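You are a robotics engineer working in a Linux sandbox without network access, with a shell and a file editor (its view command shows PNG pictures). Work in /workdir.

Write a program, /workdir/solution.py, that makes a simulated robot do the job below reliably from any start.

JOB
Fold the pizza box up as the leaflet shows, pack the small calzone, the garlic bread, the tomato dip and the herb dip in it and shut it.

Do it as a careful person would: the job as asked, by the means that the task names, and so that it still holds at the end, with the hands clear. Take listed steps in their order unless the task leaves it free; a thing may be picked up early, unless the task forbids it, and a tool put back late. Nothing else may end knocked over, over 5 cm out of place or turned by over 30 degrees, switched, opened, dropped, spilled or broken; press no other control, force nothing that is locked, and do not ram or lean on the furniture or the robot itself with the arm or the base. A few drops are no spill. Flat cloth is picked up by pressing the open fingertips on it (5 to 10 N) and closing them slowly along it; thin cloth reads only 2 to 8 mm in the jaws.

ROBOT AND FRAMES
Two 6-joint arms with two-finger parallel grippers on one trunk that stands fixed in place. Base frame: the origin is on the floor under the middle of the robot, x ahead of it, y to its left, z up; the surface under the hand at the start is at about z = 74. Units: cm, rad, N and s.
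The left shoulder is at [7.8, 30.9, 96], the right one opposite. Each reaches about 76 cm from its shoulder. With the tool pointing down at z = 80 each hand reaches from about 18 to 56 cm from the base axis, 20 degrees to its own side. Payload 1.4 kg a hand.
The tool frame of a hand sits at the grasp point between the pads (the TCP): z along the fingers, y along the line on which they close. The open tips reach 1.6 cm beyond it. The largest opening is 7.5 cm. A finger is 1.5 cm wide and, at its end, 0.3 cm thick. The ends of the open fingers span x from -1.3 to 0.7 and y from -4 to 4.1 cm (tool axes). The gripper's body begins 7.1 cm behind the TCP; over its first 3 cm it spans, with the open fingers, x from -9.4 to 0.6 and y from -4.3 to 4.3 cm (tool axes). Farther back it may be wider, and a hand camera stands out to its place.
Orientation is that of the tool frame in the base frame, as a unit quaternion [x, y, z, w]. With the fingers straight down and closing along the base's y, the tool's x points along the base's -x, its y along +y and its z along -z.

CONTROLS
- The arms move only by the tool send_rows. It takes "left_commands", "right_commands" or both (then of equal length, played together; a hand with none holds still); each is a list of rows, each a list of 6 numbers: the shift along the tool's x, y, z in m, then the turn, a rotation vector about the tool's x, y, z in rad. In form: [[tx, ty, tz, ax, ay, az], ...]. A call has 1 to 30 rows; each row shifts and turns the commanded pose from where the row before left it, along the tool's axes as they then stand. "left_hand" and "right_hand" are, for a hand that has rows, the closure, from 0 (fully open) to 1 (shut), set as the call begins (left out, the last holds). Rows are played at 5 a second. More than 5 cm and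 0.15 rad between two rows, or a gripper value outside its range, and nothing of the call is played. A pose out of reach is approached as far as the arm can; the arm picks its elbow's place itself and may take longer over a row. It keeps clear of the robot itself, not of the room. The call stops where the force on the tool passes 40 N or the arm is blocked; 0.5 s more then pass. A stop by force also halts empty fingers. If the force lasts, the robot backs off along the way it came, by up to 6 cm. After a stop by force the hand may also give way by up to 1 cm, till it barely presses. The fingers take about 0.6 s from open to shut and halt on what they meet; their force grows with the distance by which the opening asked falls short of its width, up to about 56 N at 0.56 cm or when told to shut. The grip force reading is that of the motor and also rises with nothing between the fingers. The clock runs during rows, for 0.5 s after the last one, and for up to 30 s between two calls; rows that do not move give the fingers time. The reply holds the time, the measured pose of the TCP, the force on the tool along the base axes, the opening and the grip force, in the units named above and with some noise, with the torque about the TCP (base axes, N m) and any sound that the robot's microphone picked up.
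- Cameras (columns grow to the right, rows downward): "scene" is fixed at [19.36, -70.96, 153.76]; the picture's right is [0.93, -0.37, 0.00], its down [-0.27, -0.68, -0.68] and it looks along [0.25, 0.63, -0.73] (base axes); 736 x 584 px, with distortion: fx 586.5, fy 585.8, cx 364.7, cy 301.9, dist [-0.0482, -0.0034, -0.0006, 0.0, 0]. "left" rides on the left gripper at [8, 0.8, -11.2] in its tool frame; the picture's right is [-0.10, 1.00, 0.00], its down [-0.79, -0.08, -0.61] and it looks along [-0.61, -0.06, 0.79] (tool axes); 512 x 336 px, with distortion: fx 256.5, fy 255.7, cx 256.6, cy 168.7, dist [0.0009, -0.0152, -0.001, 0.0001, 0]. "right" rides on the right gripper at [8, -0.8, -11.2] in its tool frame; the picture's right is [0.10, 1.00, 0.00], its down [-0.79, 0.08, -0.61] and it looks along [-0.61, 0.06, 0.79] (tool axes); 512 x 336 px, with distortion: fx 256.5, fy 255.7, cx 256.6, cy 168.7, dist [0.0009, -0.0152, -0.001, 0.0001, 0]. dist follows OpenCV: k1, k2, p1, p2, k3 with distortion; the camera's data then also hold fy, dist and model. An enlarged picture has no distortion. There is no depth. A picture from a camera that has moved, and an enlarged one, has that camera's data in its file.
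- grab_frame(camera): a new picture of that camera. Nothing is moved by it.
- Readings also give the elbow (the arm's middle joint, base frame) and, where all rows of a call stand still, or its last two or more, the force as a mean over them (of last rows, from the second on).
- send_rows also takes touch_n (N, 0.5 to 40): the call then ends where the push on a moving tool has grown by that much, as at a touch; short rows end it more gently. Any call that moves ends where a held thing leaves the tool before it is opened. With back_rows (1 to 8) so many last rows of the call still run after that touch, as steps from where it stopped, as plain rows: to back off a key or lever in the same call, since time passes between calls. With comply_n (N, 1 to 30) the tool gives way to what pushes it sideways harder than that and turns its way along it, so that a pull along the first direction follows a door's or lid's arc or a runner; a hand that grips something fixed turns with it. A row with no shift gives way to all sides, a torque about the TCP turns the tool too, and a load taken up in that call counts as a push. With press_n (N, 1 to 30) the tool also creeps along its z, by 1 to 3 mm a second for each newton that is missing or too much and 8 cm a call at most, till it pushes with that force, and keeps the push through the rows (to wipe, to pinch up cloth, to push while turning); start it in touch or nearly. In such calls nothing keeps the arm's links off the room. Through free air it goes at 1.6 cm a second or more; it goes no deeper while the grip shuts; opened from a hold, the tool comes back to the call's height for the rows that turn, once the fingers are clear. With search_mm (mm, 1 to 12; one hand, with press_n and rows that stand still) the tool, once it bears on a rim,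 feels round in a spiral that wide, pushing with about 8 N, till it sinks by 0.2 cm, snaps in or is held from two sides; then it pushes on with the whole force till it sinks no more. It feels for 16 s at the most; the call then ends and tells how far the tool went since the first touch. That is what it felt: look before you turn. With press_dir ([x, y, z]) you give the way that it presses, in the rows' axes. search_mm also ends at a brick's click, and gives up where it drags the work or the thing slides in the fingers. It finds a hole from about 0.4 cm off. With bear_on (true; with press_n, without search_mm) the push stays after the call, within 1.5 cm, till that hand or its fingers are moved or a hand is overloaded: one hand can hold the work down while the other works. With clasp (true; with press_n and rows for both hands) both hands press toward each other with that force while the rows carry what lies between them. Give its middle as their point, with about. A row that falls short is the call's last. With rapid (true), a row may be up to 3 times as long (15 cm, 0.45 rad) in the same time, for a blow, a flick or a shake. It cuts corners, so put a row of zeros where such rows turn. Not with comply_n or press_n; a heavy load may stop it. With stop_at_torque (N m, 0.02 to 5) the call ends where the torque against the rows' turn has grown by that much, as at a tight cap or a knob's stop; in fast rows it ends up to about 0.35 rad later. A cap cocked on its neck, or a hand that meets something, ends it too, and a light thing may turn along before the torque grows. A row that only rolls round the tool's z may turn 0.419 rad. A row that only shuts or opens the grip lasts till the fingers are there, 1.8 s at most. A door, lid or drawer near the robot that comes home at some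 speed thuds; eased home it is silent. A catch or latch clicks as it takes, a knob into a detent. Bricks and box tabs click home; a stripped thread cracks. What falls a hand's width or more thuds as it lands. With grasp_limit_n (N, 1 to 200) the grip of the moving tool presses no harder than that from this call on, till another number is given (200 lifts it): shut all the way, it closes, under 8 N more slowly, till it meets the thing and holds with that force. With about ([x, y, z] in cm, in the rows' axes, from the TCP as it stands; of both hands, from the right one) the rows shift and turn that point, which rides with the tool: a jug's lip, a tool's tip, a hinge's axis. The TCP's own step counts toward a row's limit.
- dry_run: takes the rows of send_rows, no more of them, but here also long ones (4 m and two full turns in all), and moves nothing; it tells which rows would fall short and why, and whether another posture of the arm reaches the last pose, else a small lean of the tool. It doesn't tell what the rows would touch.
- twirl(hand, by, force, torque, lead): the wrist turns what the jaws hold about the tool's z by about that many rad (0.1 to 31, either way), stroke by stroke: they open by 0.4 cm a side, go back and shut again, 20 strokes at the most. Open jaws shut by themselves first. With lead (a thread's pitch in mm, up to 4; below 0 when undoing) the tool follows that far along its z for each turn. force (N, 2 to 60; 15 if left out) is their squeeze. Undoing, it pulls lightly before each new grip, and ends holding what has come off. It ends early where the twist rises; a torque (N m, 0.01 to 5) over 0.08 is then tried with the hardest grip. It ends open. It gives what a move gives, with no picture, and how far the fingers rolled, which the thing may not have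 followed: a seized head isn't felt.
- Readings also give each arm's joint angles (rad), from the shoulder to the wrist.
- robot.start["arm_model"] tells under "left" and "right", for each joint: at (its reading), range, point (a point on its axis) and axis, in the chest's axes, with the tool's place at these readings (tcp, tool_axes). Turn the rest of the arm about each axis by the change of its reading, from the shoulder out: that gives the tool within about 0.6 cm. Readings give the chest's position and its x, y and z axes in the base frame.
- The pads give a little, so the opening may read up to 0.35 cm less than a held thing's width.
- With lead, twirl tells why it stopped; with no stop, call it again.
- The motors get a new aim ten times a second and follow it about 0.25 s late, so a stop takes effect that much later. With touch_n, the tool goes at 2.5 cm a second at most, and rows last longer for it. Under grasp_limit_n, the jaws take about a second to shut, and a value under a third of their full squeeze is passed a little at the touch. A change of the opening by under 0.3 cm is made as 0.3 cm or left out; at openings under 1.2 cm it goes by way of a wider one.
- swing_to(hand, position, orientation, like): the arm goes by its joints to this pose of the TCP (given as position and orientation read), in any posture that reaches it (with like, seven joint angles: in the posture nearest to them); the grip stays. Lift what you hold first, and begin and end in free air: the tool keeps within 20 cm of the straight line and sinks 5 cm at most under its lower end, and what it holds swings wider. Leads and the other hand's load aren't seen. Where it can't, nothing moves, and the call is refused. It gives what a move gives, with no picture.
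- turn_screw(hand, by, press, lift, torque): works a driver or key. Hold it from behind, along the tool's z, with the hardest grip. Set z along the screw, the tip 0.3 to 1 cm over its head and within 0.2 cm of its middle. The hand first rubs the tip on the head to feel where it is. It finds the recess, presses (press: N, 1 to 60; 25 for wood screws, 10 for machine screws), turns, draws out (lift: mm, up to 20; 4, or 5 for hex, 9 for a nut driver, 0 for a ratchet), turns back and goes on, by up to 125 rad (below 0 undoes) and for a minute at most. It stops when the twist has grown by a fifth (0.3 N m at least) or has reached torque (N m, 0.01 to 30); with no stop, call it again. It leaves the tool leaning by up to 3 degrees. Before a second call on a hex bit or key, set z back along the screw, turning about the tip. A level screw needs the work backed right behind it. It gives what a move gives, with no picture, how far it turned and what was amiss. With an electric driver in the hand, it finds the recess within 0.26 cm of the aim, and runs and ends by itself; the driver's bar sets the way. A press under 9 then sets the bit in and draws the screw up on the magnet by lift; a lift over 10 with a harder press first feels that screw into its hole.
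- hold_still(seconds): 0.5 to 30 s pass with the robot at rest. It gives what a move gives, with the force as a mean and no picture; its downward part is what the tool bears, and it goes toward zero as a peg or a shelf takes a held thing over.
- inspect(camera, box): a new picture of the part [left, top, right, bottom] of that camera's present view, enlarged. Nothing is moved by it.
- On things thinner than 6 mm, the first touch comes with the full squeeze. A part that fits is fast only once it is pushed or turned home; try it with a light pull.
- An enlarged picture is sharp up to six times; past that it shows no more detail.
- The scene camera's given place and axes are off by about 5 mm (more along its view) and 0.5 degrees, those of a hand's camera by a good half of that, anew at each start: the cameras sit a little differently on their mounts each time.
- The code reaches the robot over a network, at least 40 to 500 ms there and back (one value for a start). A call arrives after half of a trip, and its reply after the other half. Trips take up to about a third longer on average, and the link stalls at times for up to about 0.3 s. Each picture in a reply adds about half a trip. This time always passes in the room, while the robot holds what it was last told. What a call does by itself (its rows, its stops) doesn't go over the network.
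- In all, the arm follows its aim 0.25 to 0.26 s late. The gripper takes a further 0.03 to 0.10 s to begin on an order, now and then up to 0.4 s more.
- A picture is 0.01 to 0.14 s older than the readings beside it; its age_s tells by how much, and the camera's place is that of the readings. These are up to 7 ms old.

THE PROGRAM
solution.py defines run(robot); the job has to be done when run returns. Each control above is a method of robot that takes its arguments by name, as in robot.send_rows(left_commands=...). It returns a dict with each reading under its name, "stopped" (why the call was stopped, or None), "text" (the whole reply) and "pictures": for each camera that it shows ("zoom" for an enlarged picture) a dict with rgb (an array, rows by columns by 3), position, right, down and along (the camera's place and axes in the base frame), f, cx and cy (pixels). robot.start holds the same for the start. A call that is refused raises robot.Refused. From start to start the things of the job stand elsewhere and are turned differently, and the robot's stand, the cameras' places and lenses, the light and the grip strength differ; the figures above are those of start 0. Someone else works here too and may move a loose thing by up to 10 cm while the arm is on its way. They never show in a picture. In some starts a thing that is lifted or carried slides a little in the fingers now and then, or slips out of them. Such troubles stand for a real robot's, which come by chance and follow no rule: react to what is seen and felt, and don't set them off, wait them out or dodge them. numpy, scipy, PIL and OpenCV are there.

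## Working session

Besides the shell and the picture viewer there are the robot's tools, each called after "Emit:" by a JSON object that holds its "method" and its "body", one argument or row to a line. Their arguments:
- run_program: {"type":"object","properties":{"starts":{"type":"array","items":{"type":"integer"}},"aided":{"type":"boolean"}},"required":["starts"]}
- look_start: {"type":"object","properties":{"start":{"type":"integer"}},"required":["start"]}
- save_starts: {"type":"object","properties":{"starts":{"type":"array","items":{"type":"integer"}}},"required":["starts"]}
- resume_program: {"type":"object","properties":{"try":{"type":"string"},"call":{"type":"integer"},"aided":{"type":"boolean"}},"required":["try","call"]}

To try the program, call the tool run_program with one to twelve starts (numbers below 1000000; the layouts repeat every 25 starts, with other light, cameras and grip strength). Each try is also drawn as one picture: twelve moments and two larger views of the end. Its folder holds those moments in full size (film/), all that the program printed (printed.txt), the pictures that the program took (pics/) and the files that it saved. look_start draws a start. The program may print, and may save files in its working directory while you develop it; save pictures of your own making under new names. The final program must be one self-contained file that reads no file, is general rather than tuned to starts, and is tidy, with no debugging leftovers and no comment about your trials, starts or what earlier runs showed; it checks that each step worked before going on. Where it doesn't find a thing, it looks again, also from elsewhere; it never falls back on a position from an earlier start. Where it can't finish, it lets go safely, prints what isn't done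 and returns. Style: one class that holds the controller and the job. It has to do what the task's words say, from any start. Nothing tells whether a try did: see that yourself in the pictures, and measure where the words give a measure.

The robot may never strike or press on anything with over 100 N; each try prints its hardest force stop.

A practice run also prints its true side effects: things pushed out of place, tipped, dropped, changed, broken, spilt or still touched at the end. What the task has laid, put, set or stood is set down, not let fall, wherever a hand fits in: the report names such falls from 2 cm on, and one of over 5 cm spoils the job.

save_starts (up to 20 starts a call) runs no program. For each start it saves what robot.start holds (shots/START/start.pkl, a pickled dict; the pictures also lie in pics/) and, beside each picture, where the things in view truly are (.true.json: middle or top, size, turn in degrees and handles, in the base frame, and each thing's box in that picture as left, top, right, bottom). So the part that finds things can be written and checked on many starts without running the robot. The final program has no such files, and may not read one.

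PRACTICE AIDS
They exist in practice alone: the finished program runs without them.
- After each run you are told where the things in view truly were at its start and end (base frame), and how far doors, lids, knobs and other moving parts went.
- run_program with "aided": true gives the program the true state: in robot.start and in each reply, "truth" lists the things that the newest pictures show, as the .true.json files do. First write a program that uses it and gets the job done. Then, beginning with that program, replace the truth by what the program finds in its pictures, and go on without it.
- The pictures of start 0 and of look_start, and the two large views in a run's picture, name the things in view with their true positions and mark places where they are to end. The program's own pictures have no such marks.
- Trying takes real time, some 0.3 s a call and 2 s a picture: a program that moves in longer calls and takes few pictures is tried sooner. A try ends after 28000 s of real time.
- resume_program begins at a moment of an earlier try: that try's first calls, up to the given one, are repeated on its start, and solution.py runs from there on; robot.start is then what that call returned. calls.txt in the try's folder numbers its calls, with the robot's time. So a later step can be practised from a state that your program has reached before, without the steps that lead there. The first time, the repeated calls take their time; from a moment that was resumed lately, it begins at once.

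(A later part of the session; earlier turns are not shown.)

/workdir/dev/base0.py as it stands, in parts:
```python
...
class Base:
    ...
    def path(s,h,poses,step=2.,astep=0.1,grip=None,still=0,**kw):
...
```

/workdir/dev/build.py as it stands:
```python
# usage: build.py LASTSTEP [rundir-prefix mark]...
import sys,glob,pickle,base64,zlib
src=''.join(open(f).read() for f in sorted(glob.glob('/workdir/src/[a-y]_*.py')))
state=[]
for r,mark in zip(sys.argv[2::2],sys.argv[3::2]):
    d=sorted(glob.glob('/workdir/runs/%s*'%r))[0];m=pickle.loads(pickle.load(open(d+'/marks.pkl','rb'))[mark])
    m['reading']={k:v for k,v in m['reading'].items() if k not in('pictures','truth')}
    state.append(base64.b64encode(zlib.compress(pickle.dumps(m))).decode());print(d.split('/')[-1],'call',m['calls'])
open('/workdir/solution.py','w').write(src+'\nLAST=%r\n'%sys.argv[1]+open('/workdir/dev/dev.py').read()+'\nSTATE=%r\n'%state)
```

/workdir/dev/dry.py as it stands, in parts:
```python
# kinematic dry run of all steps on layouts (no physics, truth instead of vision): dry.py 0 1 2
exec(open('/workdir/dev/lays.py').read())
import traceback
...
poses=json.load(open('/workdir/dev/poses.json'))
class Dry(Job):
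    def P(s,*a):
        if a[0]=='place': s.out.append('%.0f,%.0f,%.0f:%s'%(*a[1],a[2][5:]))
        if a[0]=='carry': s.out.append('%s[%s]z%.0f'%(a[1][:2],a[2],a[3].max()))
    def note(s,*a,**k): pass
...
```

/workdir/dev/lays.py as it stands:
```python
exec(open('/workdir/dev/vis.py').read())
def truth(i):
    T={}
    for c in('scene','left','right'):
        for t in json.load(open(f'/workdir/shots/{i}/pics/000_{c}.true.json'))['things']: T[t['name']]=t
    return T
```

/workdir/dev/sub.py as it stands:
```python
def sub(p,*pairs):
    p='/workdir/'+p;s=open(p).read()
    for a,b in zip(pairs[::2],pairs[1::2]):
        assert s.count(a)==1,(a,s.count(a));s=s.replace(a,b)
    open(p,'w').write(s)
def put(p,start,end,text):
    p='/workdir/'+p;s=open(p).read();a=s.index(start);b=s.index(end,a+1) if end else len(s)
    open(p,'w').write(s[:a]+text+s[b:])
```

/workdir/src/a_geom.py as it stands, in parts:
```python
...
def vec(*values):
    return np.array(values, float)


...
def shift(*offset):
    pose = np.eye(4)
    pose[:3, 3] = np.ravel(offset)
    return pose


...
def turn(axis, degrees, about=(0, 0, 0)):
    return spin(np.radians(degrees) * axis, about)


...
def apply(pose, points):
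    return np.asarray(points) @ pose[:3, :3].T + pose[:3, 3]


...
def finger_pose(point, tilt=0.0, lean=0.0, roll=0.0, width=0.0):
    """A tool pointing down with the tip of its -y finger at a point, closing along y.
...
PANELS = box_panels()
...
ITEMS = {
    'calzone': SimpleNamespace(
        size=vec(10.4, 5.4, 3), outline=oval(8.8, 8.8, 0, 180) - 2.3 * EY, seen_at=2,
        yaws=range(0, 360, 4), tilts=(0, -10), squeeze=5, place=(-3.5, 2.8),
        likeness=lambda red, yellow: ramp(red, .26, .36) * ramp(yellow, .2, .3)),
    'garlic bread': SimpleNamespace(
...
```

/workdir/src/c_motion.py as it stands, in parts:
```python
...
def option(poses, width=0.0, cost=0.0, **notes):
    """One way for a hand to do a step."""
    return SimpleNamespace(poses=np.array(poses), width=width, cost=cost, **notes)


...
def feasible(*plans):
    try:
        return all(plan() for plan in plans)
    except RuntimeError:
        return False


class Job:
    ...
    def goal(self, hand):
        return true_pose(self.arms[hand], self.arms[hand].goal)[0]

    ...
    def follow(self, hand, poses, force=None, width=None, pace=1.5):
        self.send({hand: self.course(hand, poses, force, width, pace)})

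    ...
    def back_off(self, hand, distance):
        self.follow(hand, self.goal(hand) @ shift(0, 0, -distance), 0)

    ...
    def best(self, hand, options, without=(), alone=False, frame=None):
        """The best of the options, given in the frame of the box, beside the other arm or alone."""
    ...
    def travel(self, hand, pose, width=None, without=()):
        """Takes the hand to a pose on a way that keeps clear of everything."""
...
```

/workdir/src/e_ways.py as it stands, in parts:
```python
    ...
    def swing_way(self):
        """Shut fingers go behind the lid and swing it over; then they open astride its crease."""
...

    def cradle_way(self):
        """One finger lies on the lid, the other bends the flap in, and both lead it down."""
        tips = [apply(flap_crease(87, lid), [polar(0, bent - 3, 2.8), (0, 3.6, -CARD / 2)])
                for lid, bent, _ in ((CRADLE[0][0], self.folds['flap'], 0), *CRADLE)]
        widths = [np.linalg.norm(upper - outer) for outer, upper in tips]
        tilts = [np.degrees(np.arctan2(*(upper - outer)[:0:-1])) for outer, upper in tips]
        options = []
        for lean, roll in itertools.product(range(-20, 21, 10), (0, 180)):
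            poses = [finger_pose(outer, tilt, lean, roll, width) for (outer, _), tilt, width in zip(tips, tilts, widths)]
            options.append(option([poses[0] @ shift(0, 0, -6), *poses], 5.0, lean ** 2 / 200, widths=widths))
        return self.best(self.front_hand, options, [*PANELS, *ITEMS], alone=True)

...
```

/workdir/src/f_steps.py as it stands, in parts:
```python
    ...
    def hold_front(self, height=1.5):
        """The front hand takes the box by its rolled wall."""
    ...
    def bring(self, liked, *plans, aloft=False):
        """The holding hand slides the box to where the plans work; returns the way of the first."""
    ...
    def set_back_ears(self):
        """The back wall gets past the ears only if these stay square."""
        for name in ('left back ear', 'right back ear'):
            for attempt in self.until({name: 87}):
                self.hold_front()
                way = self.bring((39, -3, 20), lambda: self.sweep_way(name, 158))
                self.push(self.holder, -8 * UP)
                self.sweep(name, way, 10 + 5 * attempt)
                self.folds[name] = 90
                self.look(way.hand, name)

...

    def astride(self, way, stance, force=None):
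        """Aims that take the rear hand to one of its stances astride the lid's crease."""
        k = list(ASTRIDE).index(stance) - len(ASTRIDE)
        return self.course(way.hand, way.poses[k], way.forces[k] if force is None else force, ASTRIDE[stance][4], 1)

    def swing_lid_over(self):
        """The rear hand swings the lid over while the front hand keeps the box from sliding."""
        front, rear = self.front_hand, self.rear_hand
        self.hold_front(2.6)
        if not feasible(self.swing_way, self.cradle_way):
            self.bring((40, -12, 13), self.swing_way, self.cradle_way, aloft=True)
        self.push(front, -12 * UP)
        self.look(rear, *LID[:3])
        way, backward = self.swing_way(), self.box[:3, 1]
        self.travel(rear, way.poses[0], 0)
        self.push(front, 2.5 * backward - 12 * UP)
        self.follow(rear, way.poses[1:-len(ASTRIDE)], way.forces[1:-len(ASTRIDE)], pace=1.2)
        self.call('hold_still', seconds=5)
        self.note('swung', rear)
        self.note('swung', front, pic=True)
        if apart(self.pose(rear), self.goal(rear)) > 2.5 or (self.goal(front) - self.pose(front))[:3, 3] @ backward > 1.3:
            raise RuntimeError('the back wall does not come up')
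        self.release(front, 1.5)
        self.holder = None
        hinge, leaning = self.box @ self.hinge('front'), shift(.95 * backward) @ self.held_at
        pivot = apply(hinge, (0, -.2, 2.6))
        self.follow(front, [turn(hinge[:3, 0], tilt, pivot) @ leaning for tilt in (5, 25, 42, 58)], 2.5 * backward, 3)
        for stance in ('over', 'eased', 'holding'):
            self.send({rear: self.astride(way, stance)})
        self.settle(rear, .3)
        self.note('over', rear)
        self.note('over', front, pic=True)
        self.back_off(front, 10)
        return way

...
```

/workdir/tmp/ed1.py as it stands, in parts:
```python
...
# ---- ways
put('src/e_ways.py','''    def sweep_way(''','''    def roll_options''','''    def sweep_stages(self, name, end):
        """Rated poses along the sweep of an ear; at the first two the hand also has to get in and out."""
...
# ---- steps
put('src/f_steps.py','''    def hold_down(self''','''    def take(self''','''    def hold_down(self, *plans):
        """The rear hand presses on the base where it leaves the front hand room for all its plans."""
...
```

```bash
cd /workdir && export OMP_NUM_THREADS=1 && (python3 dev/dry.py 21 0 2 4 6 8 10 12 14 16 18 20 > tmp/dryA.txt 2>&1 &) ; python3 dev/dry.py 22 1 3 5 7 9 11 13 15 17 19 23 24 > tmp/dryB.txt 2>&1 & sleep 420; cat tmp/dryA.txt tmp/dryB.txt | cut -c1-420
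```

```text
21 he[0.0 0.0 1.3]z5 to[0.0 0.0 1.3]z5 42,-9,14:2.5+0.0 44,-9,6:2.4+0.0 39,-9,10:1.4+0.0 39,-3,21:1.0+0.0 40,-3,17:2.1+0.0 39,-5,8:0.1+0.0 39,-3,20:0.8+0.0 39,-3,20:0.3+0.0 43,-14,15:1.5+0.0 43,-17,19:0.0+0.0 44,-20,17:0.8+0.0 40,-12,13:0.4+0.0 40,-12,13:0.6+0.0 ga[0.6 2.1 2.7]z10 ca[4.8 4.0 4.1]z16 to[0.0 1.8 2.3]z10 he[0.0 2.1 2.3]z10 FAIL shut lower_lid swing_lid_over back_off follow course solve_true RuntimeError
0 he[0.4 0.0 1.3]z5 to[0.0 0.0 1.3]z5 39,-9,10:2.0+0.0 44,-9,6:2.4+0.0 39,-9,10:1.4+0.0 39,-3,21:1.0+0.0 40,-3,17:2.1+0.0 39,-5,8:0.1+0.0 39,-3,20:0.8+0.0 39,-3,20:0.3+0.0 43,-14,15:1.5+0.0 43,-17,19:0.0+0.0 44,-20,17:0.8+0.0 40,-12,13:0.4+0.0 40,-12,13:0.6+0.0 ca[0.1 1.2 4.7]z11 ga[0.0 4.0 4.1]z14 to[0.0 1.8 2.3]z10 he[0.4 0.7 2.3]z10 FAIL shut lower_lid swing_lid_over back_off follow course solve_true RuntimeError:
2 to[0.0 0.0 1.3]z5 42,-12,14:2.8+0.0 44,-12,6:2.4+0.0 39,-12,10:1.5+0.0 39,-6,21:1.0+0.0 40,-8,17:3.3+0.0 39,-8,12:0.4+0.0 39,-6,20:0.9+0.0 39,-6,20:0.4+0.0 43,-14,15:1.5+0.0 43,-17,19:0.0+0.0 44,-20,17:0.8+0.0 40,-12,13:0.4+0.0 40,-12,13:0.6+0.0 ca[1.0 2.0 4.4]z17 ga[0.0 4.8 4.5]z12 to[0.0 1.4 2.5]z10 he[0.0 1.6 2.2]z10 FAIL shut lower_lid swing_lid_over back_off follow course solve_true RuntimeError: a pose is out
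4 to[0.0 0.0 1.3]z5 39,-9,10:2.0+0.0 44,-9,6:2.4+0.0 39,-9,10:1.4+0.0 39,-3,21:1.0+0.0 40,-3,17:2.1+0.0 39,-5,8:0.1+0.0 39,-3,20:0.8+0.0 39,-3,20:0.3+0.0 43,-14,15:1.5+0.0 43,-17,19:0.0+0.0 44,-20,17:0.8+0.0 40,-12,13:0.4+0.0 40,-12,13:0.6+0.0 ca[0.0 3.1 4.7]z16 ga[1.6 3.5 3.0]z11 to[0.0 1.8 2.2]z10 he[0.0 1.1 2.2]z10 FAIL shut lower_lid swing_lid_over back_off follow course solve_true RuntimeError: a pose is out of 
6 to[0.0 0.0 1.7]z8 39,-9,10:2.0+0.0 44,-9,6:2.4+0.0 39,-9,10:1.4+0.0 39,-3,21:1.0+0.0 40,-3,17:2.1+0.0 39,-5,8:0.1+0.0 39,-3,20:0.8+0.0 39,-3,20:0.3+0.0 43,-14,15:1.5+0.0 43,-17,19:0.0+0.0 44,-20,17:0.8+0.0 40,-12,13:0.4+0.0 40,-12,13:0.6+0.0 ca[0.4 1.0 3.0]z11 ga[0.0 4.1 3.9]z14 to[0.0 1.8 2.3]z10 he[0.0 1.2 2.3]z10 FAIL shut lower_lid swing_lid_over back_off follow course solve_true RuntimeError: a pose is out of 
8 he[0.0 0.1 1.3]z5 42,-9,14:2.5+0.0 44,-9,6:2.4+0.0 39,-9,2:3.5+0.0 42,-3,21:1.7+0.0 42,-3,21:2.4+0.0 39,-5,4:0.3+0.0 42,-3,20:1.1+0.0 42,-3,20:0.6+0.0 43,-14,15:1.5+0.0 43,-17,19:0.0+0.0 44,-20,17:0.8+0.0 40,-12,5:0.4+0.0 40,-12,9:0.6+0.0 ca[3.6 3.5 3.3]z12 ga[1.8 2.2 3.6]z10 to[4.5 2.7 2.6]z11 he[0.0 1.0 2.3]z10 FAIL shut lower_lid swing_lid_over back_off follow course solve_true RuntimeError: a pose is out of rea
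10 he[0.2 1.5 1.5]z5 to[0.0 0.0 1.3]z5 39,-9,10:2.0+0.0 44,-9,6:2.4+0.0 39,-9,10:1.4+0.0 39,-3,21:1.0+0.0 40,-3,17:2.1+0.0 39,-5,8:0.1+0.0 39,-3,20:0.8+0.0 39,-3,20:0.3+0.0 43,-14,15:1.5+0.0 43,-17,19:0.0+0.0 44,-20,17:0.8+0.0 40,-12,13:0.4+0.0 40,-12,13:0.6+0.0 ca[2.8 3.0 3.0]z12 ga[0.5 1.5 3.9]z10 to[0.0 1.8 2.2]z10 he[0.4 0.7 2.2]z10 FAIL shut lower_lid swing_lid_over back_off follow course solve_true RuntimeError
12 40,-12,10:2.7+0.0 44,-12,6:2.4+0.0 39,-12,2:3.5+0.0 42,-8,29:3.8+0.0 42,-8,21:3.0+0.0 42,-10,16:2.3+0.0 42,-8,20:1.3+0.0 42,-8,20:0.8+0.0 43,-14,15:1.5+0.0 43,-17,19:0.0+0.0 44,-20,17:0.8+0.0 40,-12,5:0.4+0.0 40,-12,9:0.6+0.0 ca[0.0 3.9 5.3]z20 ga[0.3 3.3 4.4]z12 to[0.0 1.5 2.2]z10 he[6.7 2.6 3.9]z13 FAIL shut lower_lid swing_lid_over back_off follow course solve_true RuntimeError: a pose is out of reach 27s
14 to[0.9 0.0 1.3]z5 he[0.0 0.0 1.3]z5 42,-9,14:2.5+0.0 44,-9,6:2.4+0.0 39,-9,10:1.4+0.0 39,-3,21:1.0+0.0 40,-3,17:2.1+0.0 39,-5,8:0.1+0.0 39,-3,20:0.8+0.0 39,-3,20:0.3+0.0 43,-14,15:1.5+0.0 43,-17,19:0.0+0.0 44,-20,17:0.8+0.0 40,-12,13:0.4+0.0 40,-12,13:0.6+0.0 ca[0.1 5.1 4.9]z16 ga[1.8 5.6 3.9]z16 to[0.4 1.6 2.2]z10 he[0.0 2.1 2.2]z10 FAIL shut lower_lid swing_lid_over back_off follow course solve_true RuntimeError
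16 to[0.0 1.2 1.4]z5 45,-6,22:4.1+0.0 44,-9,6:2.4+0.0 39,-9,10:1.4+0.0 40,-3,21:1.0+0.0 42,-3,21:2.0+0.0 39,-5,8:0.1+0.0 40,-3,20:0.9+0.0 40,-3,20:0.4+0.0 43,-14,15:1.5+0.0 43,-17,19:0.0+0.0 44,-20,17:0.8+0.0 40,-12,13:0.4+0.0 40,-12,13:0.6+0.0 ca[7.6 5.7 3.5]z12 ga[2.8 1.9 2.7]z10 to[0.4 1.4 2.3]z10 he[1.8 0.8 2.3]z10 FAIL shut lower_lid swing_lid_over back_off follow course solve_true RuntimeError: a pose is out of
18 39,-16,10:3.2+0.0 44,-16,6:3.0+0.0 39,-16,10:2.5+0.0 40,-16,21:3.7+0.0 42,-13,29:4.2+0.0 39,-15,20:4.7+0.0 40,-13,24:2.0+0.0 40,-13,24:1.5+0.0 36,-22,-1:5.5+0.0 43,-17,19:0.0+0.0 44,-20,17:0.8+0.0 40,-12,13:0.4+0.0 40,-12,13:0.6+0.0 ca[0.0 2.1 5.2]z16 ga[0.1 2.3 5.8]z21 to[0.0 1.1 2.3]z10 he[0.4 0.5 2.2]z11 FAIL shut lower_lid swing_lid_over back_off follow course solve_true RuntimeError: a pose is out of reach 31
20 he[0.0 0.0 1.3]z5 42,-16,14:3.6+0.0 44,-14,6:2.6+0.0 39,-16,10:2.5+0.0 42,-13,29:3.2+0.0 42,-13,25:4.4+0.0 39,-15,20:4.7+0.0 40,-10,28:1.7+0.0 40,-10,28:1.3+0.0 42,-17,15:2.3+0.0 43,-17,19:0.0+0.0 44,-20,17:0.8+0.0 40,-12,13:0.4+0.0 40,-12,9:0.6+0.0 ca[0.0 3.5 5.3]z20 ga[0.1 4.6 7.5]z24 to[0.0 1.3 2.2]z10 he[0.0 2.2 2.3]z10 FAIL shut lower_lid swing_lid_over back_off follow course solve_true RuntimeError: a pose i
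22 45,6,158:4.1+0.0 44,9,174:2.4+0.0 39,9,178:3.5+0.0 42,3,159:1.7+0.0 42,3,159:2.4+0.0 42,5,168:0.6+0.0 42,3,160:0.6+0.0 42,3,160:1.1+0.0 43,14,165:1.5+0.0 43,17,161:0.0+0.0 44,18,163:0.9+0.0 40,12,175:0.4+0.0 40,12,175:0.8+0.0 ca[0.2 2.0 3.6]z10 ga[2.3 5.1 4.3]z10 to[0.0 3.1 5.5]z21 he[1.4 1.5 2.9]z14 28s
1 39,-9,10:2.0+0.0 44,-14,6:2.6+0.0 39,-9,10:1.4+0.0 39,-3,21:1.0+0.0 42,-3,21:2.0+0.0 36,-5,8:0.3+0.0 39,-3,20:0.8+0.0 39,-3,20:0.3+0.0 43,-14,15:1.5+0.0 43,-17,19:0.0+0.0 44,-20,17:0.8+0.0 40,-12,13:0.4+0.0 40,-12,13:0.6+0.0 ca[0.0 2.1 5.2]z20 ga[0.0 3.8 4.3]z16 to[0.0 1.4 2.3]z10 he[0.0 1.7 2.2]z10 FAIL shut lower_lid swing_lid_over back_off follow course solve_true RuntimeError: a pose is out of reach 25s
3 to[0.0 0.3 1.8]z5 39,-9,10:2.0+0.0 44,-9,6:2.4+0.0 39,-9,10:1.4+0.0 39,-3,21:1.0+0.0 40,-3,17:2.1+0.0 39,-5,8:0.1+0.0 39,-3,20:0.8+0.0 39,-3,20:0.3+0.0 43,-14,15:1.5+0.0 43,-17,19:0.0+0.0 44,-20,17:0.8+0.0 40,-12,13:0.4+0.0 40,-12,13:0.6+0.0 ca[0.0 2.2 4.6]z11 ga[0.0 7.2 5.0]z20 to[0.0 0.9 2.6]z10 he[0.0 1.6 2.2]z10 FAIL shut lower_lid swing_lid_over back_off follow course solve_true RuntimeError: a pose is out of 
5 he[0.0 0.0 1.3]z5 to[0.0 0.0 1.3]z5 39,-9,10:2.0+0.0 44,-9,6:2.4+0.0 39,-9,10:1.4+0.0 39,-3,21:1.0+0.0 40,-3,17:2.1+0.0 39,-5,8:0.1+0.0 39,-3,20:0.8+0.0 39,-3,20:0.3+0.0 43,-14,15:1.5+0.0 43,-17,19:0.0+0.0 44,-20,17:0.8+0.0 40,-12,13:0.4+0.0 40,-12,13:0.6+0.0 ca[0.2 1.3 3.7]z16 ga[0.0 4.5 3.9]z11 to[0.0 1.8 2.3]z10 he[0.0 2.1 2.3]z10 FAIL shut lower_lid swing_lid_over back_off follow course solve_true RuntimeError:
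7 he[0.4 0.0 1.3]z5 42,-9,14:2.5+0.0 44,-9,6:2.4+0.0 39,-9,10:1.4+0.0 39,-3,21:1.0+0.0 40,-3,17:2.1+0.0 39,-5,8:0.1+0.0 39,-3,20:0.8+0.0 39,-3,20:0.3+0.0 43,-14,15:1.5+0.0 43,-17,19:0.0+0.0 44,-20,17:0.8+0.0 40,-12,13:0.4+0.0 40,-12,13:0.6+0.0 ca[0.4 0.9 3.0]z11 ga[0.0 4.0 3.9]z14 to[0.0 1.2 2.3]z10 he[0.4 0.7 2.2]z10 FAIL shut lower_lid swing_lid_over back_off follow course solve_true RuntimeError: a pose is out of 
9 he[0.0 0.0 1.3]z5 to[0.6 0.0 1.3]z5 42,-9,14:2.5+0.0 44,-9,6:2.4+0.0 39,-9,10:1.4+0.0 39,-3,21:1.0+0.0 40,-3,17:2.1+0.0 39,-5,8:0.1+0.0 39,-3,20:0.8+0.0 39,-3,20:0.3+0.0 43,-14,15:1.5+0.0 43,-17,19:0.0+0.0 44,-20,17:0.8+0.0 40,-12,13:0.4+0.0 40,-12,13:0.6+0.0 ca[8.3 4.8 5.0]z12 ga[3.1 4.7 4.3]z10 to[0.4 1.6 2.2]z10 he[0.0 2.1 2.3]z10 FAIL shut lower_lid swing_lid_over back_off follow course solve_true RuntimeError:
11 to[0.6 0.0 1.3]z5 he[0.0 0.0 1.3]z5 42,-9,14:2.5+0.0 44,-9,6:2.4+0.0 39,-9,10:1.4+0.0 39,-3,21:1.0+0.0 40,-3,17:2.1+0.0 39,-5,8:0.1+0.0 39,-3,20:0.8+0.0 39,-3,20:0.3+0.0 43,-14,15:1.5+0.0 43,-17,19:0.0+0.0 44,-20,17:0.8+0.0 40,-12,13:0.4+0.0 40,-12,13:0.6+0.0 ca[0.0 3.8 4.5]z20 ga[0.7 2.7 3.0]z11 to[0.4 1.6 2.3]z10 he[0.0 2.1 2.2]z10 FAIL shut lower_lid swing_lid_over back_off follow course solve_true RuntimeError
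13 he[0.0 0.0 1.3]z5 to[0.9 0.0 1.3]z4 42,-9,14:2.5+0.0 44,-9,6:2.4+0.0 39,-9,10:1.4+0.0 39,-3,21:1.0+0.0 40,-3,17:2.1+0.0 39,-5,8:0.1+0.0 39,-3,20:0.8+0.0 39,-3,20:0.3+0.0 43,-14,15:1.5+0.0 43,-17,19:0.0+0.0 44,-20,17:0.8+0.0 40,-12,13:0.4+0.0 40,-12,13:0.6+0.0 ca[0.1 1.5 4.2]z16 ga[0.0 4.2 3.9]z11 to[0.4 1.6 2.2]z10 he[0.0 2.1 2.3]z10 FAIL shut lower_lid swing_lid_over back_off follow course solve_true RuntimeError
15 he[0.6 0.1 1.3]z5 42,-9,14:2.5+0.0 44,-9,6:2.4+0.0 39,-9,10:1.4+0.0 40,-3,21:1.0+0.0 42,-3,21:2.0+0.0 39,-5,8:0.1+0.0 40,-3,20:0.9+0.0 40,-3,20:0.4+0.0 43,-14,15:1.5+0.0 43,-17,19:0.0+0.0 44,-20,17:0.8+0.0 40,-12,13:0.4+0.0 40,-12,13:0.6+0.0 ca[6.4 4.1 3.4]z14 ga[1.7 2.0 3.2]z11 to[3.3 3.5 2.6]z11 he[0.4 0.7 2.2]z10 FAIL shut lower_lid swing_lid_over back_off follow course solve_true RuntimeError: a pose is out of
17 he[0.0 0.1 1.3]z5 42,-9,14:2.5+0.0 44,-9,6:2.4+0.0 39,-9,10:1.4+0.0 39,-3,21:1.0+0.0 42,-3,21:2.0+0.0 39,-5,12:0.3+0.0 39,-3,20:0.8+0.0 39,-3,20:0.3+0.0 43,-14,15:1.5+0.0 43,-17,19:0.0+0.0 44,-20,17:0.8+0.0 40,-12,13:0.4+0.0 40,-12,13:0.6+0.0 ca[0.0 5.2 4.8]z20 ga[0.2 5.4 3.9]z14 to[1.3 2.5 2.4]z10 he[0.0 1.6 2.3]z10 FAIL shut lower_lid swing_lid_over back_off follow course solve_true RuntimeError: a pose is out o
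19 42,-9,14:2.5+0.0 44,-9,6:2.4+0.0 42,-9,14:1.8+0.0 42,-3,17:1.6+0.0 42,-3,17:2.0+0.0 42,-5,12:0.6+0.0 42,-0,12:0.9+0.0 42,-3,16:0.7+0.0 43,-14,15:1.5+0.0 43,-17,19:0.0+0.0 44,-20,17:0.8+0.0 40,-12,5:0.4+0.0 40,-12,5:0.8+0.0 ca[1.4 4.2 6.9]z20 ga[1.3 9.0 8.0]z20 to[0.0 1.3 2.4]z10 he[0.0 1.4 2.3]z10 28s
23 he[0.0 0.0 1.3]z5 to[0.0 0.0 1.3]z5 39,-9,10:2.0+0.0 44,-9,6:2.4+0.0 39,-9,10:1.4+0.0 39,-3,21:1.0+0.0 40,-3,17:2.1+0.0 39,-5,8:0.1+0.0 39,-3,20:0.8+0.0 39,-3,20:0.3+0.0 43,-14,15:1.5+0.0 43,-17,19:0.0+0.0 44,-20,17:0.8+0.0 40,-12,13:0.4+0.0 40,-12,13:0.6+0.0 ca[0.0 3.1 4.6]z20 ga[0.7 2.1 2.7]z10 to[0.0 1.8 2.2]z10 he[0.0 2.1 2.2]z10 FAIL shut lower_lid swing_lid_over back_off follow course solve_true RuntimeError
24 to[0.0 0.7 1.3]z5 he[0.0 0.0 1.3]z5 42,-9,14:2.5+0.0 44,-9,6:2.4+0.0 39,-9,10:1.4+0.0 39,-3,21:1.0+0.0 40,-3,17:2.1+0.0 39,-5,8:0.1+0.0 39,-3,20:0.8+0.0 39,-3,20:0.3+0.0 43,-14,15:1.5+0.0 43,-17,19:0.0+0.0 44,-20,17:0.8+0.0 40,-12,13:0.4+0.0 40,-12,13:0.6+0.0 ca[3.4 2.8 4.4]z16 ga[0.2 2.6 3.3]z11 to[0.4 2.2 2.2]z10 he[0.0 2.0 2.3]z10 FAIL shut lower_lid swing_lid_over back_off follow course solve_true RuntimeError
```

```bash
cd /workdir && cat > tmp/ed2.py <<'EOF'
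import sys; sys.path.insert(0,'/workdir/dev')
from sub import *
sub('src/e_ways.py','''    def cradle_way(self):''','''    def brace_way(self):
        """The hand at the front wall leans out of the lid's way, with one fingertip against that wall."""
        hinge = self.hinge('front')
        grasp = np.linalg.inv(self.box @ hinge) @ self.goal(self.front_hand)
        first, roll = -np.degrees(np.arcsin(grasp[0, 2])), 180 * (grasp[1, 1] < 0)
        way = ((-.2, 2.6, 5), (-.2, 2.6, 25), (-.2, 2.6, 42), (-.2, 2.6, 56), (-4, 4.6, 54), (-9, 7, 42))
        options = [option([hinge @ finger_pose(vec(grasp[0, 3], y, z), tilt, first + (lean - first) * tilt / 56, roll, 3)
                           for y, z, tilt in way], 3.0, lean ** 2 / 300) for lean in range(-25, 26, 5)]
        return self.best(self.front_hand, options, [*PANELS, *ITEMS], alone=True)

    def cradle_way(self):''')
sub('src/f_steps.py','''        hinge, leaning = self.box @ self.hinge('front'), shift(.95 * backward) @ self.held_at
        pivot = apply(hinge, (0, -.2, 2.6))
        self.follow(front, [turn(hinge[:3, 0], tilt, pivot) @ leaning for tilt in (5, 25, 42, 58)], 2.5 * backward, 3)
''','''        self.follow(front, brace.poses[:-2], 2.5 * backward, brace.width)
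''','''        self.back_off(front, 10)
''','''        self.follow(front, brace.poses[-2:], 0)
''','''        way, backward = self.swing_way(), self.box[:3, 1]
        self.travel(rear''','''        way, brace, backward = self.swing_way(), self.brace_way(), self.box[:3, 1]
        self.P('brace', brace.cost, brace.q[3])
        self.travel(rear''',
'''        if not feasible(self.swing_way, self.cradle_way):
            self.bring((40, -12, 13), self.swing_way, self.cradle_way, aloft=True)
''','''        if not feasible(self.swing_way, self.brace_way, self.cradle_way):
            self.bring_for_shutting()
''','''        self.hold_front()
        self.bring((40, -12, 13), self.swing_way, self.cradle_way, aloft=True)
''','''        self.hold_front()
        self.bring_for_shutting()
''','''    def astride(self''','''    def bring_for_shutting(self):
        self.bring((40, -12, 9), self.swing_way, self.brace_way, self.cradle_way, aloft=True)

    def astride(self''')
sub('dev/dry.py',"""        if a[0]=='carry'""","""        if a[0] in('brace',) or a[0][:4]=='hold': s.out.append(' '.join(str(np.round(x,1)) if not isinstance(x,str) else x for x in a))
        if a[0]=='carry'""")
EOF
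python3 tmp/ed2.py; export OMP_NUM_THREADS=1; (python3 dev/dry.py 0 18 20 > tmp/dryA.txt 2>&1 &) ; python3 dev/dry.py 22 12 21 > tmp/dryB.txt 2>&1; sleep 5; cat tmp/dryA.txt tmp/dryB.txt | sed 's/+0.0//g; s/[a-z][a-z]\[[^]]*\]z[0-9]*//g' | cut -c1-420
```

```text
0   hold 0.5 39,-9,10:2.0 44,-9,6:2.4 39,-9,10:1.4 39,-3,21:1.0 40,-3,17:2.1 hold 1.3 hold 0.2 39,-5,8:0.1 hold 1.3 39,-3,20:0.8 39,-3,20:0.3 43,-14,15:1.5 43,-17,19:0.0 44,-20,17:0.8 40,-12,13:0.4 40,-12,5:0.7     brace 0.1 [-0.2  0.9  1.7  0.8  0.6 -0.3] 34s
18 hold 0.4 39,-16,10:3.2 44,-16,6:3.0 39,-16,10:2.5 40,-16,21:3.7 42,-13,29:4.2 hold 1.2 hold 1.2 39,-15,20:4.7 hold 2.5 40,-13,24:2.0 40,-13,24:1.5 36,-22,-1:5.5 43,-17,19:0.0 44,-20,17:0.8 40,-12,13:0.4 40,-12,5:0.7     brace 0.1 [-0.2  0.9  1.7  0.8  0.6 -0.3] 33s
22 hold 3.2 45,6,158:4.1 44,9,174:2.4 39,9,178:3.5 42,3,159:1.7 42,3,159:2.4 hold 1.0 hold 0.5 42,5,168:0.6 hold 1.5 42,3,160:0.6 42,3,160:1.1 43,14,165:1.5 43,17,161:0.0 44,18,163:0.9 40,12,175:0.4 40,12,175:0.7     brace 0.1 [-0.2  0.9  1.7  0.8  0.6 -0.3] 30s
12 hold 1.0 40,-12,10:2.7 44,-12,6:2.4 39,-12,2:3.5 42,-8,29:3.8 42,-8,21:3.0 hold 1.1 hold 0.8 42,-10,16:2.3 hold 2.2 42,-8,20:1.3 42,-8,20:0.8 43,-14,15:1.5 43,-17,19:0.0 44,-20,17:0.8 40,-12,5:0.4 40,-12,5:0.7     brace 0.1 [-0.2  0.9  1.7  0.8  0.6 -0.3] 29s
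21   hold 0.0 42,-9,14:2.5 44,-9,6:2.4 39,-9,10:1.4 39,-3,21:1.0 40,-3,17:2.1 hold 1.3 hold 0.2 39,-5,8:0.1 hold 1.3 39,-3,20:0.8 39,-3,20:0.3 43,-14,15:1.5 43,-17,19:0.0 44,-20,17:0.8 40,-12,13:0.4 40,-12,5:0.7     brace 0.1 [-0.2  0.9  1.7  0.8  0.6 -0.3] 36s
```

```bash
cd /workdir && python3 dev/build.py shut && python3 -c "import ast;ast.parse(open('solution.py').read())" && cp -r src tmp/src_070
```

```text
(no output)
```

Emit:
{"method": "run_program", "body": {
  "starts": [51,52,54,59,61,63,64,66,67,68,70,71],
  "aided": true
}}

```text
start 51: the program ran to its end; ended at 2170 s after 1607 calls; force stops 0; side effects: none; picture: runs/070_start51/film.png
truly, at the start (base frame, cm): pizza box middle [37.4, -19.0, 74.1], turned 6.0 degrees; small calzone middle [44.8, 43.3, 76.5], turned -58.0 degrees; pizza box inside top [37.4, -18.9, 74.3], turned 6.0 degrees; garlic bread middle [51.7, 32.0, 76.2], turned -58.0 degrees; tomato dip middle [28.6, -45.9, 75.5], turned -108.0 degrees; herb dip middle [46.2, -45.3, 75.5], turned -21.0 degrees; pizza box left side middle [25.3, -20.3, 74.1], turned to 0.0 degrees (shut 90.0, open 0.0); pizza box front wall middle [38.7, -31.6, 74.1], turned to -0.0 degrees (shut 90.0, open 0.0); pizza box back wall middle [36.1, -6.5, 74.1], turned to -0.0 degrees (shut 90.0, open 0.0); pizza box left front ear middle [26.6, -33.0, 74.1], turned to -0.0 degrees (shut 90.0, open 0.0); pizza box wall top middle [39.0, -34.4, 74.1], turned to -0.0 degrees (shut 90.0, open 0.0); pizza box right side middle [49.4, -17.8, 74.1], turned to 0.0 degrees (shut 90.0, open 0.0); pizza box left back ear middle [24.1, -7.8, 74.1], turned to 0.0 degrees (shut 90.0, open 0.0); pizza box inner wall middle [39.2,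 -37.1, 74.1], turned to 0.0 degrees (shut 90.0, open 0.0); pizza box right front ear middle [50.7, -30.5, 74.1], turned to -0.0 degrees (shut 90.0, open 0.0); pizza box right back ear middle [48.1, -5.3, 74.1], turned to 0.0 degrees (shut 90.0, open 0.0)
truly, at the end (base frame, cm): pizza box middle [39.9, -12.8, 74.1], turned 5.0 degrees; small calzone middle [36.4, -10.0, 75.8], turned -87.0 degrees; pizza box inside top [39.9, -12.6, 74.3], turned 5.0 degrees; garlic bread middle [43.8, -9.3, 75.5], turned -85.0 degrees; tomato dip middle [35.8, -18.3, 75.8], turned -59.0 degrees; herb dip middle [44.7, -17.6, 75.8], turned 74.0 degrees; pizza box lid flap middle [40.6, -20.1, 90.3], turned to -4.0 degrees (shut 90.0, open 0.0); pizza box left front ear middle [34.1, -23.2, 76.6], turned to 89.6 degrees (shut 90.0, open 0.0); pizza box wall top middle [40.8, -22.6, 79.1], turned to 87.6 degrees (shut 90.0, open 0.0); pizza box front wall middle [40.8, -22.9, 76.6], turned to 89.4 degrees (shut 90.0, open 0.0); pizza box inner wall middle [40.8, -22.2, 76.7], turned to 91.5 degrees (shut 90.0, open 0.0); pizza box left lid wing middle [30.6, -12.4, 82.6], turned to 88.4 degrees (shut 90.0, open 0.0); serving board middle [47.9, 38.1, 74.5], turned -148.0 degrees; pizza box left side middle [30.3, -13.6, 76.6], turned to 89.6 degrees (shut 90.0, open 0.0); pizza box lid middle [39.7, -10.3, 84.1], turned to 65.3 degrees (shut 90.0, open 0.0); pizza box right lid wing middle [49.0, -10.8, 82.6], turned to 88.1 degrees (shut 90.0, open 0.0)
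truly, parts that move: pizza box left side turns from 90 (shut) to 0 (open) degrees: 0 at the start, 0 to 143 on the way, 89.6 at the end; pizza box front wall turns from 90 (shut) to 0 (open) degrees: -0 at the start, -0 to 93 on the way, 89.4 at the end; pizza box back wall turns from 90 (shut) to 0 (open) degrees: -0 at the start, -2 to 91.2 on the way, 83.2 at the end; pizza box left front ear turns from 90 (shut) to 0 (open) degrees: -0 at the start, -33.8 to 138.2 on the way, 89.6 at the end; pizza box wall top turns from 90 (shut) to 0 (open) degrees: -0 at the start, -1.4 to 98.3 on the way, 87.6 at the end; pizza box right side turns from 90 (shut) to 0 (open) degrees: 0 at the start, 0 to 145.9 on the way, 89.6 at the end; pizza box left back ear turns from 90 (shut) to 0 (open) degrees: 0 at the start, -14.9 to 149 on the way, 89.1 at the end; pizza box inner wall turns from 90 (shut) to 0 (open) degrees: 0 at the start, -1.5 to 109.1 on the way, 91.5 at the end
Could not shut the box: the lid does not stay shut.
Could not shut the box: the right hand finds no way.
Could not shut the box: the lid does not stay shut.

start 52: the program ran to its end; ended at 428 s after 356 calls; force stops 0; side effects: none; picture: runs/070_start52/film.png
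truly, at the start (base frame, cm): pizza box middle [39.2, -12.5, 74.1], turned 24.0 degrees; small calzone middle [61.1, 38.0, 76.5], turned -173.0 degrees; pizza box inside top [39.1, -12.3, 74.3], turned 24.0 degrees; garlic bread middle [48.0, 36.5, 76.2], turned -173.0 degrees; tomato dip middle [27.4, -36.7, 75.5], turned -141.0 degrees; herb dip middle [37.8, -50.0, 75.5], turned -25.0 degrees; pizza box left front ear middle [33.4, -29.1, 74.1], turned to -0.0 degrees (shut 90.0, open 0.0); pizza box front wall middle [44.3, -24.0, 74.1], turned to -0.0 degrees (shut 90.0, open 0.0); pizza box wall top middle [45.5, -26.6, 74.1], turned to -0.0 degrees (shut 90.0, open 0.0); pizza box inner wall middle [46.6, -29.1, 74.1], turned to 0.0 degrees (shut 90.0, open 0.0); pizza box left side middle [28.1, -17.5, 74.1], turned to 0.0 degrees (shut 90.0, open 0.0); pizza box right front ear middle [55.4, -19.2, 74.1], turned to -0.0 degrees (shut 90.0, open 0.0); pizza box right side middle [50.2, -7.5, 74.1], turned to 0.0 degrees (shut 90.0, open 0.0); pizza box lid flap middle [24.2, 20.7, 74.1], turned to 0.0 degrees (shut 90.0, open 0.0); pizza box left back ear middle [23.0, -6.0, 74.1], turned to 0.0 degrees (shut 90.0, open 0.0); pizza box back wall middle [34.0, -1.0, 74.1], turned to -0.0 degrees (shut 90.0, open 0.0)
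truly, at the end (base frame, cm): pizza box middle [34.9, -4.2, 74.2], turned 24.0 degrees; small calzone middle [61.1, 38.0, 76.5], turned -173.0 degrees; pizza box inside top [34.9, -4.0, 74.3], turned 24.0 degrees; garlic bread middle [48.0, 36.5, 76.2], turned -173.0 degrees; tomato dip middle [27.8, -52.3, 75.5], turned -171.0 degrees; herb dip middle [37.8, -50.0, 75.5], turned -25.0 degrees; pizza box lid flap middle [20.3, 29.1, 74.2], turned to 0.0 degrees (shut 90.0, open 0.0); pizza box left front ear middle [29.0, -20.7, 74.2], turned to 0.1 degrees (shut 90.0, open 0.0); pizza box right lid wing middle [35.0, 23.2, 74.2], turned to 0.0 degrees (shut 90.0, open 0.0); pizza box inner wall middle [41.4, -18.8, 79.6], turned to 0.6 degrees (shut 90.0, open 0.0); pizza box lid middle [25.0, 18.4, 74.1], turned to 0.0 degrees (shut 90.0, open 0.0); pizza box wall top middle [40.6, -17.0, 77.7], turned to 0.8 degrees (shut 90.0, open 0.0); pizza box front wall middle [39.8, -15.2, 75.8], turned to 42.5 degrees (shut 90.0, open 0.0); serving board middle [55.1, 37.4, 74.5], turned 97.0 degrees; pizza box left lid wing middle [14.6, 14.3, 74.2], turned to 0.0 degrees (shut 90.0, open 0.0); pizza box left side middle [23.8, -9.1, 74.2], turned to 0.0 degrees (shut 90.0, open 0.0)
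truly, parts that move: pizza box left front ear turns from 90 (shut) to 0 (open) degrees: -0 at the start, -0 to 0.1 on the way, 0.1 at the end; pizza box front wall turns from 90 (shut) to 0 (open) degrees: -0 at the start, -0 to 83.8 on the way, 42.5 at the end; pizza box wall top turns from 90 (shut) to 0 (open) degrees: -0 at the start, -1.4 to 10.2 on the way, 0.8 at the end; pizza box inner wall turns from 90 (shut) to 0 (open) degrees: 0 at the start, -1.5 to 8.9 on the way, 0.6 at the end; pizza box left side turns from 90 (shut) to 0 (open) degrees: 0 at the start, 0 to 0 on the way, 0 at the end; pizza box right front ear turns from 90 (shut) to 0 (open) degrees: -0 at the start, -0 to -0 on the way, 0 at the end; pizza box right side turns from 90 (shut) to 0 (open) degrees: 0 at the start, 0 to 0 on the way, 0 at the end; pizza box lid flap turns from 90 (shut) to 0 (open) degrees: 0 at the start, 0 to 0 on the way, 0 at the end
Could not crease the sides: there is no place for the box where the hands can work on it.
Could not crease the sides: there is no place for the box where the hands can work on it.
Could not crease the sides: there is no place for the box where the hands can work on it.

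start 54: the program ran to its end; ended at 1626 s after 1420 calls; force stops 0; side effects: none; picture: runs/070_start54/film.png
truly, at the start (base frame, cm): pizza box middle [40.2, -16.0, 74.1], turned -7.0 degrees; small calzone middle [50.5, 41.5, 76.5], turned 38.0 degrees; pizza box inside top [40.3, -15.8, 74.3], turned -7.0 degrees; garlic bread middle [61.0, 49.5, 76.2], turned 38.0 degrees; tomato dip middle [33.6, -42.6, 75.5], turned 169.0 degrees; herb dip middle [35.6, -53.4, 75.5], turned 59.0 degrees; pizza box left lid wing middle [32.3, 10.3, 74.1], turned to 0.0 degrees (shut 90.0, open 0.0); pizza box left back ear middle [29.8, -2.0, 74.1], turned to 0.0 degrees (shut 90.0, open 0.0); pizza box left side middle [28.2, -14.5, 74.1], turned to 0.0 degrees (shut 90.0, open 0.0); pizza box front wall middle [38.7, -28.5, 74.1], turned to -0.0 degrees (shut 90.0, open 0.0); pizza box left front ear middle [26.7, -27.1, 74.1], turned to -0.0 degrees (shut 90.0, open 0.0); pizza box wall top middle [38.3, -31.3, 74.1], turned to -0.0 degrees (shut 90.0, open 0.0); pizza box inner wall middle [38.0, -34.0, 74.1], turned to 0.0 degrees (shut 90.0, open 0.0); pizza box lid middle [43.3, 8.5, 74.1], turned to 0.0 degrees (shut 90.0, open 0.0); pizza box back wall middle [41.8, -3.5, 74.1], turned to -0.0 degrees (shut 90.0, open 0.0); pizza box right side middle [52.3, -17.5, 74.1], turned to 0.0 degrees (shut 90.0, open 0.0)
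truly, at the end (base frame, cm): pizza box middle [40.3, -13.1, 74.1], turned 3.0 degrees; pizza box left front ear middle [34.2, -23.3, 76.6], turned to 89.6 degrees (shut 90.0, open 0.0); pizza box wall top middle [40.9, -22.9, 79.1], turned to 85.8 degrees (shut 90.0, open 0.0); pizza box front wall middle [40.9, -23.2, 76.6], turned to 89.4 degrees (shut 90.0, open 0.0); pizza box inner wall middle [40.9, -22.5, 76.7], turned to 93.3 degrees (shut 90.0, open 0.0); pizza box lid flap middle [40.8, -22.1, 76.4], turned to 85.3 degrees (shut 90.0, open 0.0); pizza box left side middle [30.7, -13.6, 76.6], turned to 89.6 degrees (shut 90.0, open 0.0); pizza box left lid wing middle [31.0, -13.2, 76.8], turned to 88.4 degrees (shut 90.0, open 0.0); pizza box lid middle [40.3, -12.4, 78.7], turned to 94.4 degrees (shut 90.0, open 0.0); serving board middle [55.4, 45.0, 74.5], turned -52.0 degrees; pizza box right lid wing middle [49.5, -12.1, 76.8], turned to 88.6 degrees (shut 90.0, open 0.0); pizza box right side middle [50.0, -12.5, 76.6], turned to 89.6 degrees (shut 90.0, open 0.0); pizza box left back ear middle [32.8, -3.6, 76.6], turned to 89.5 degrees (shut 90.0, open 0.0); pizza box back wall middle [39.7, -2.8, 76.6], turned to 87.5 degrees (shut 90.0, open 0.0)
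truly, parts that move: pizza box left lid wing turns from 90 (shut) to 0 (open) degrees: 0 at the start, -0.8 to 148.2 on the way, 88.4 at the end; pizza box left back ear turns from 90 (shut) to 0 (open) degrees: 0 at the start, -16.2 to 146.5 on the way, 89.5 at the end; pizza box left side turns from 90 (shut) to 0 (open) degrees: 0 at the start, 0 to 143.1 on the way, 89.6 at the end; pizza box front wall turns from 90 (shut) to 0 (open) degrees: -0 at the start, -0 to 93.4 on the way, 89.4 at the end; pizza box left front ear turns from 90 (shut) to 0 (open) degrees: -0 at the start, -31.6 to 141.9 on the way, 89.6 at the end; pizza box wall top turns from 90 (shut) to 0 (open) degrees: -0 at the start, -1.4 to 98.3 on the way, 85.8 at the end; pizza box inner wall turns from 90 (shut) to 0 (open) degrees: 0 at the start, -1.5 to 109.6 on the way, 93.3 at the end; pizza box lid turns from 90 (shut) to 0 (open) degrees: 0 at the start, -1.5 to 94.5 on the way, 94.4 at the end

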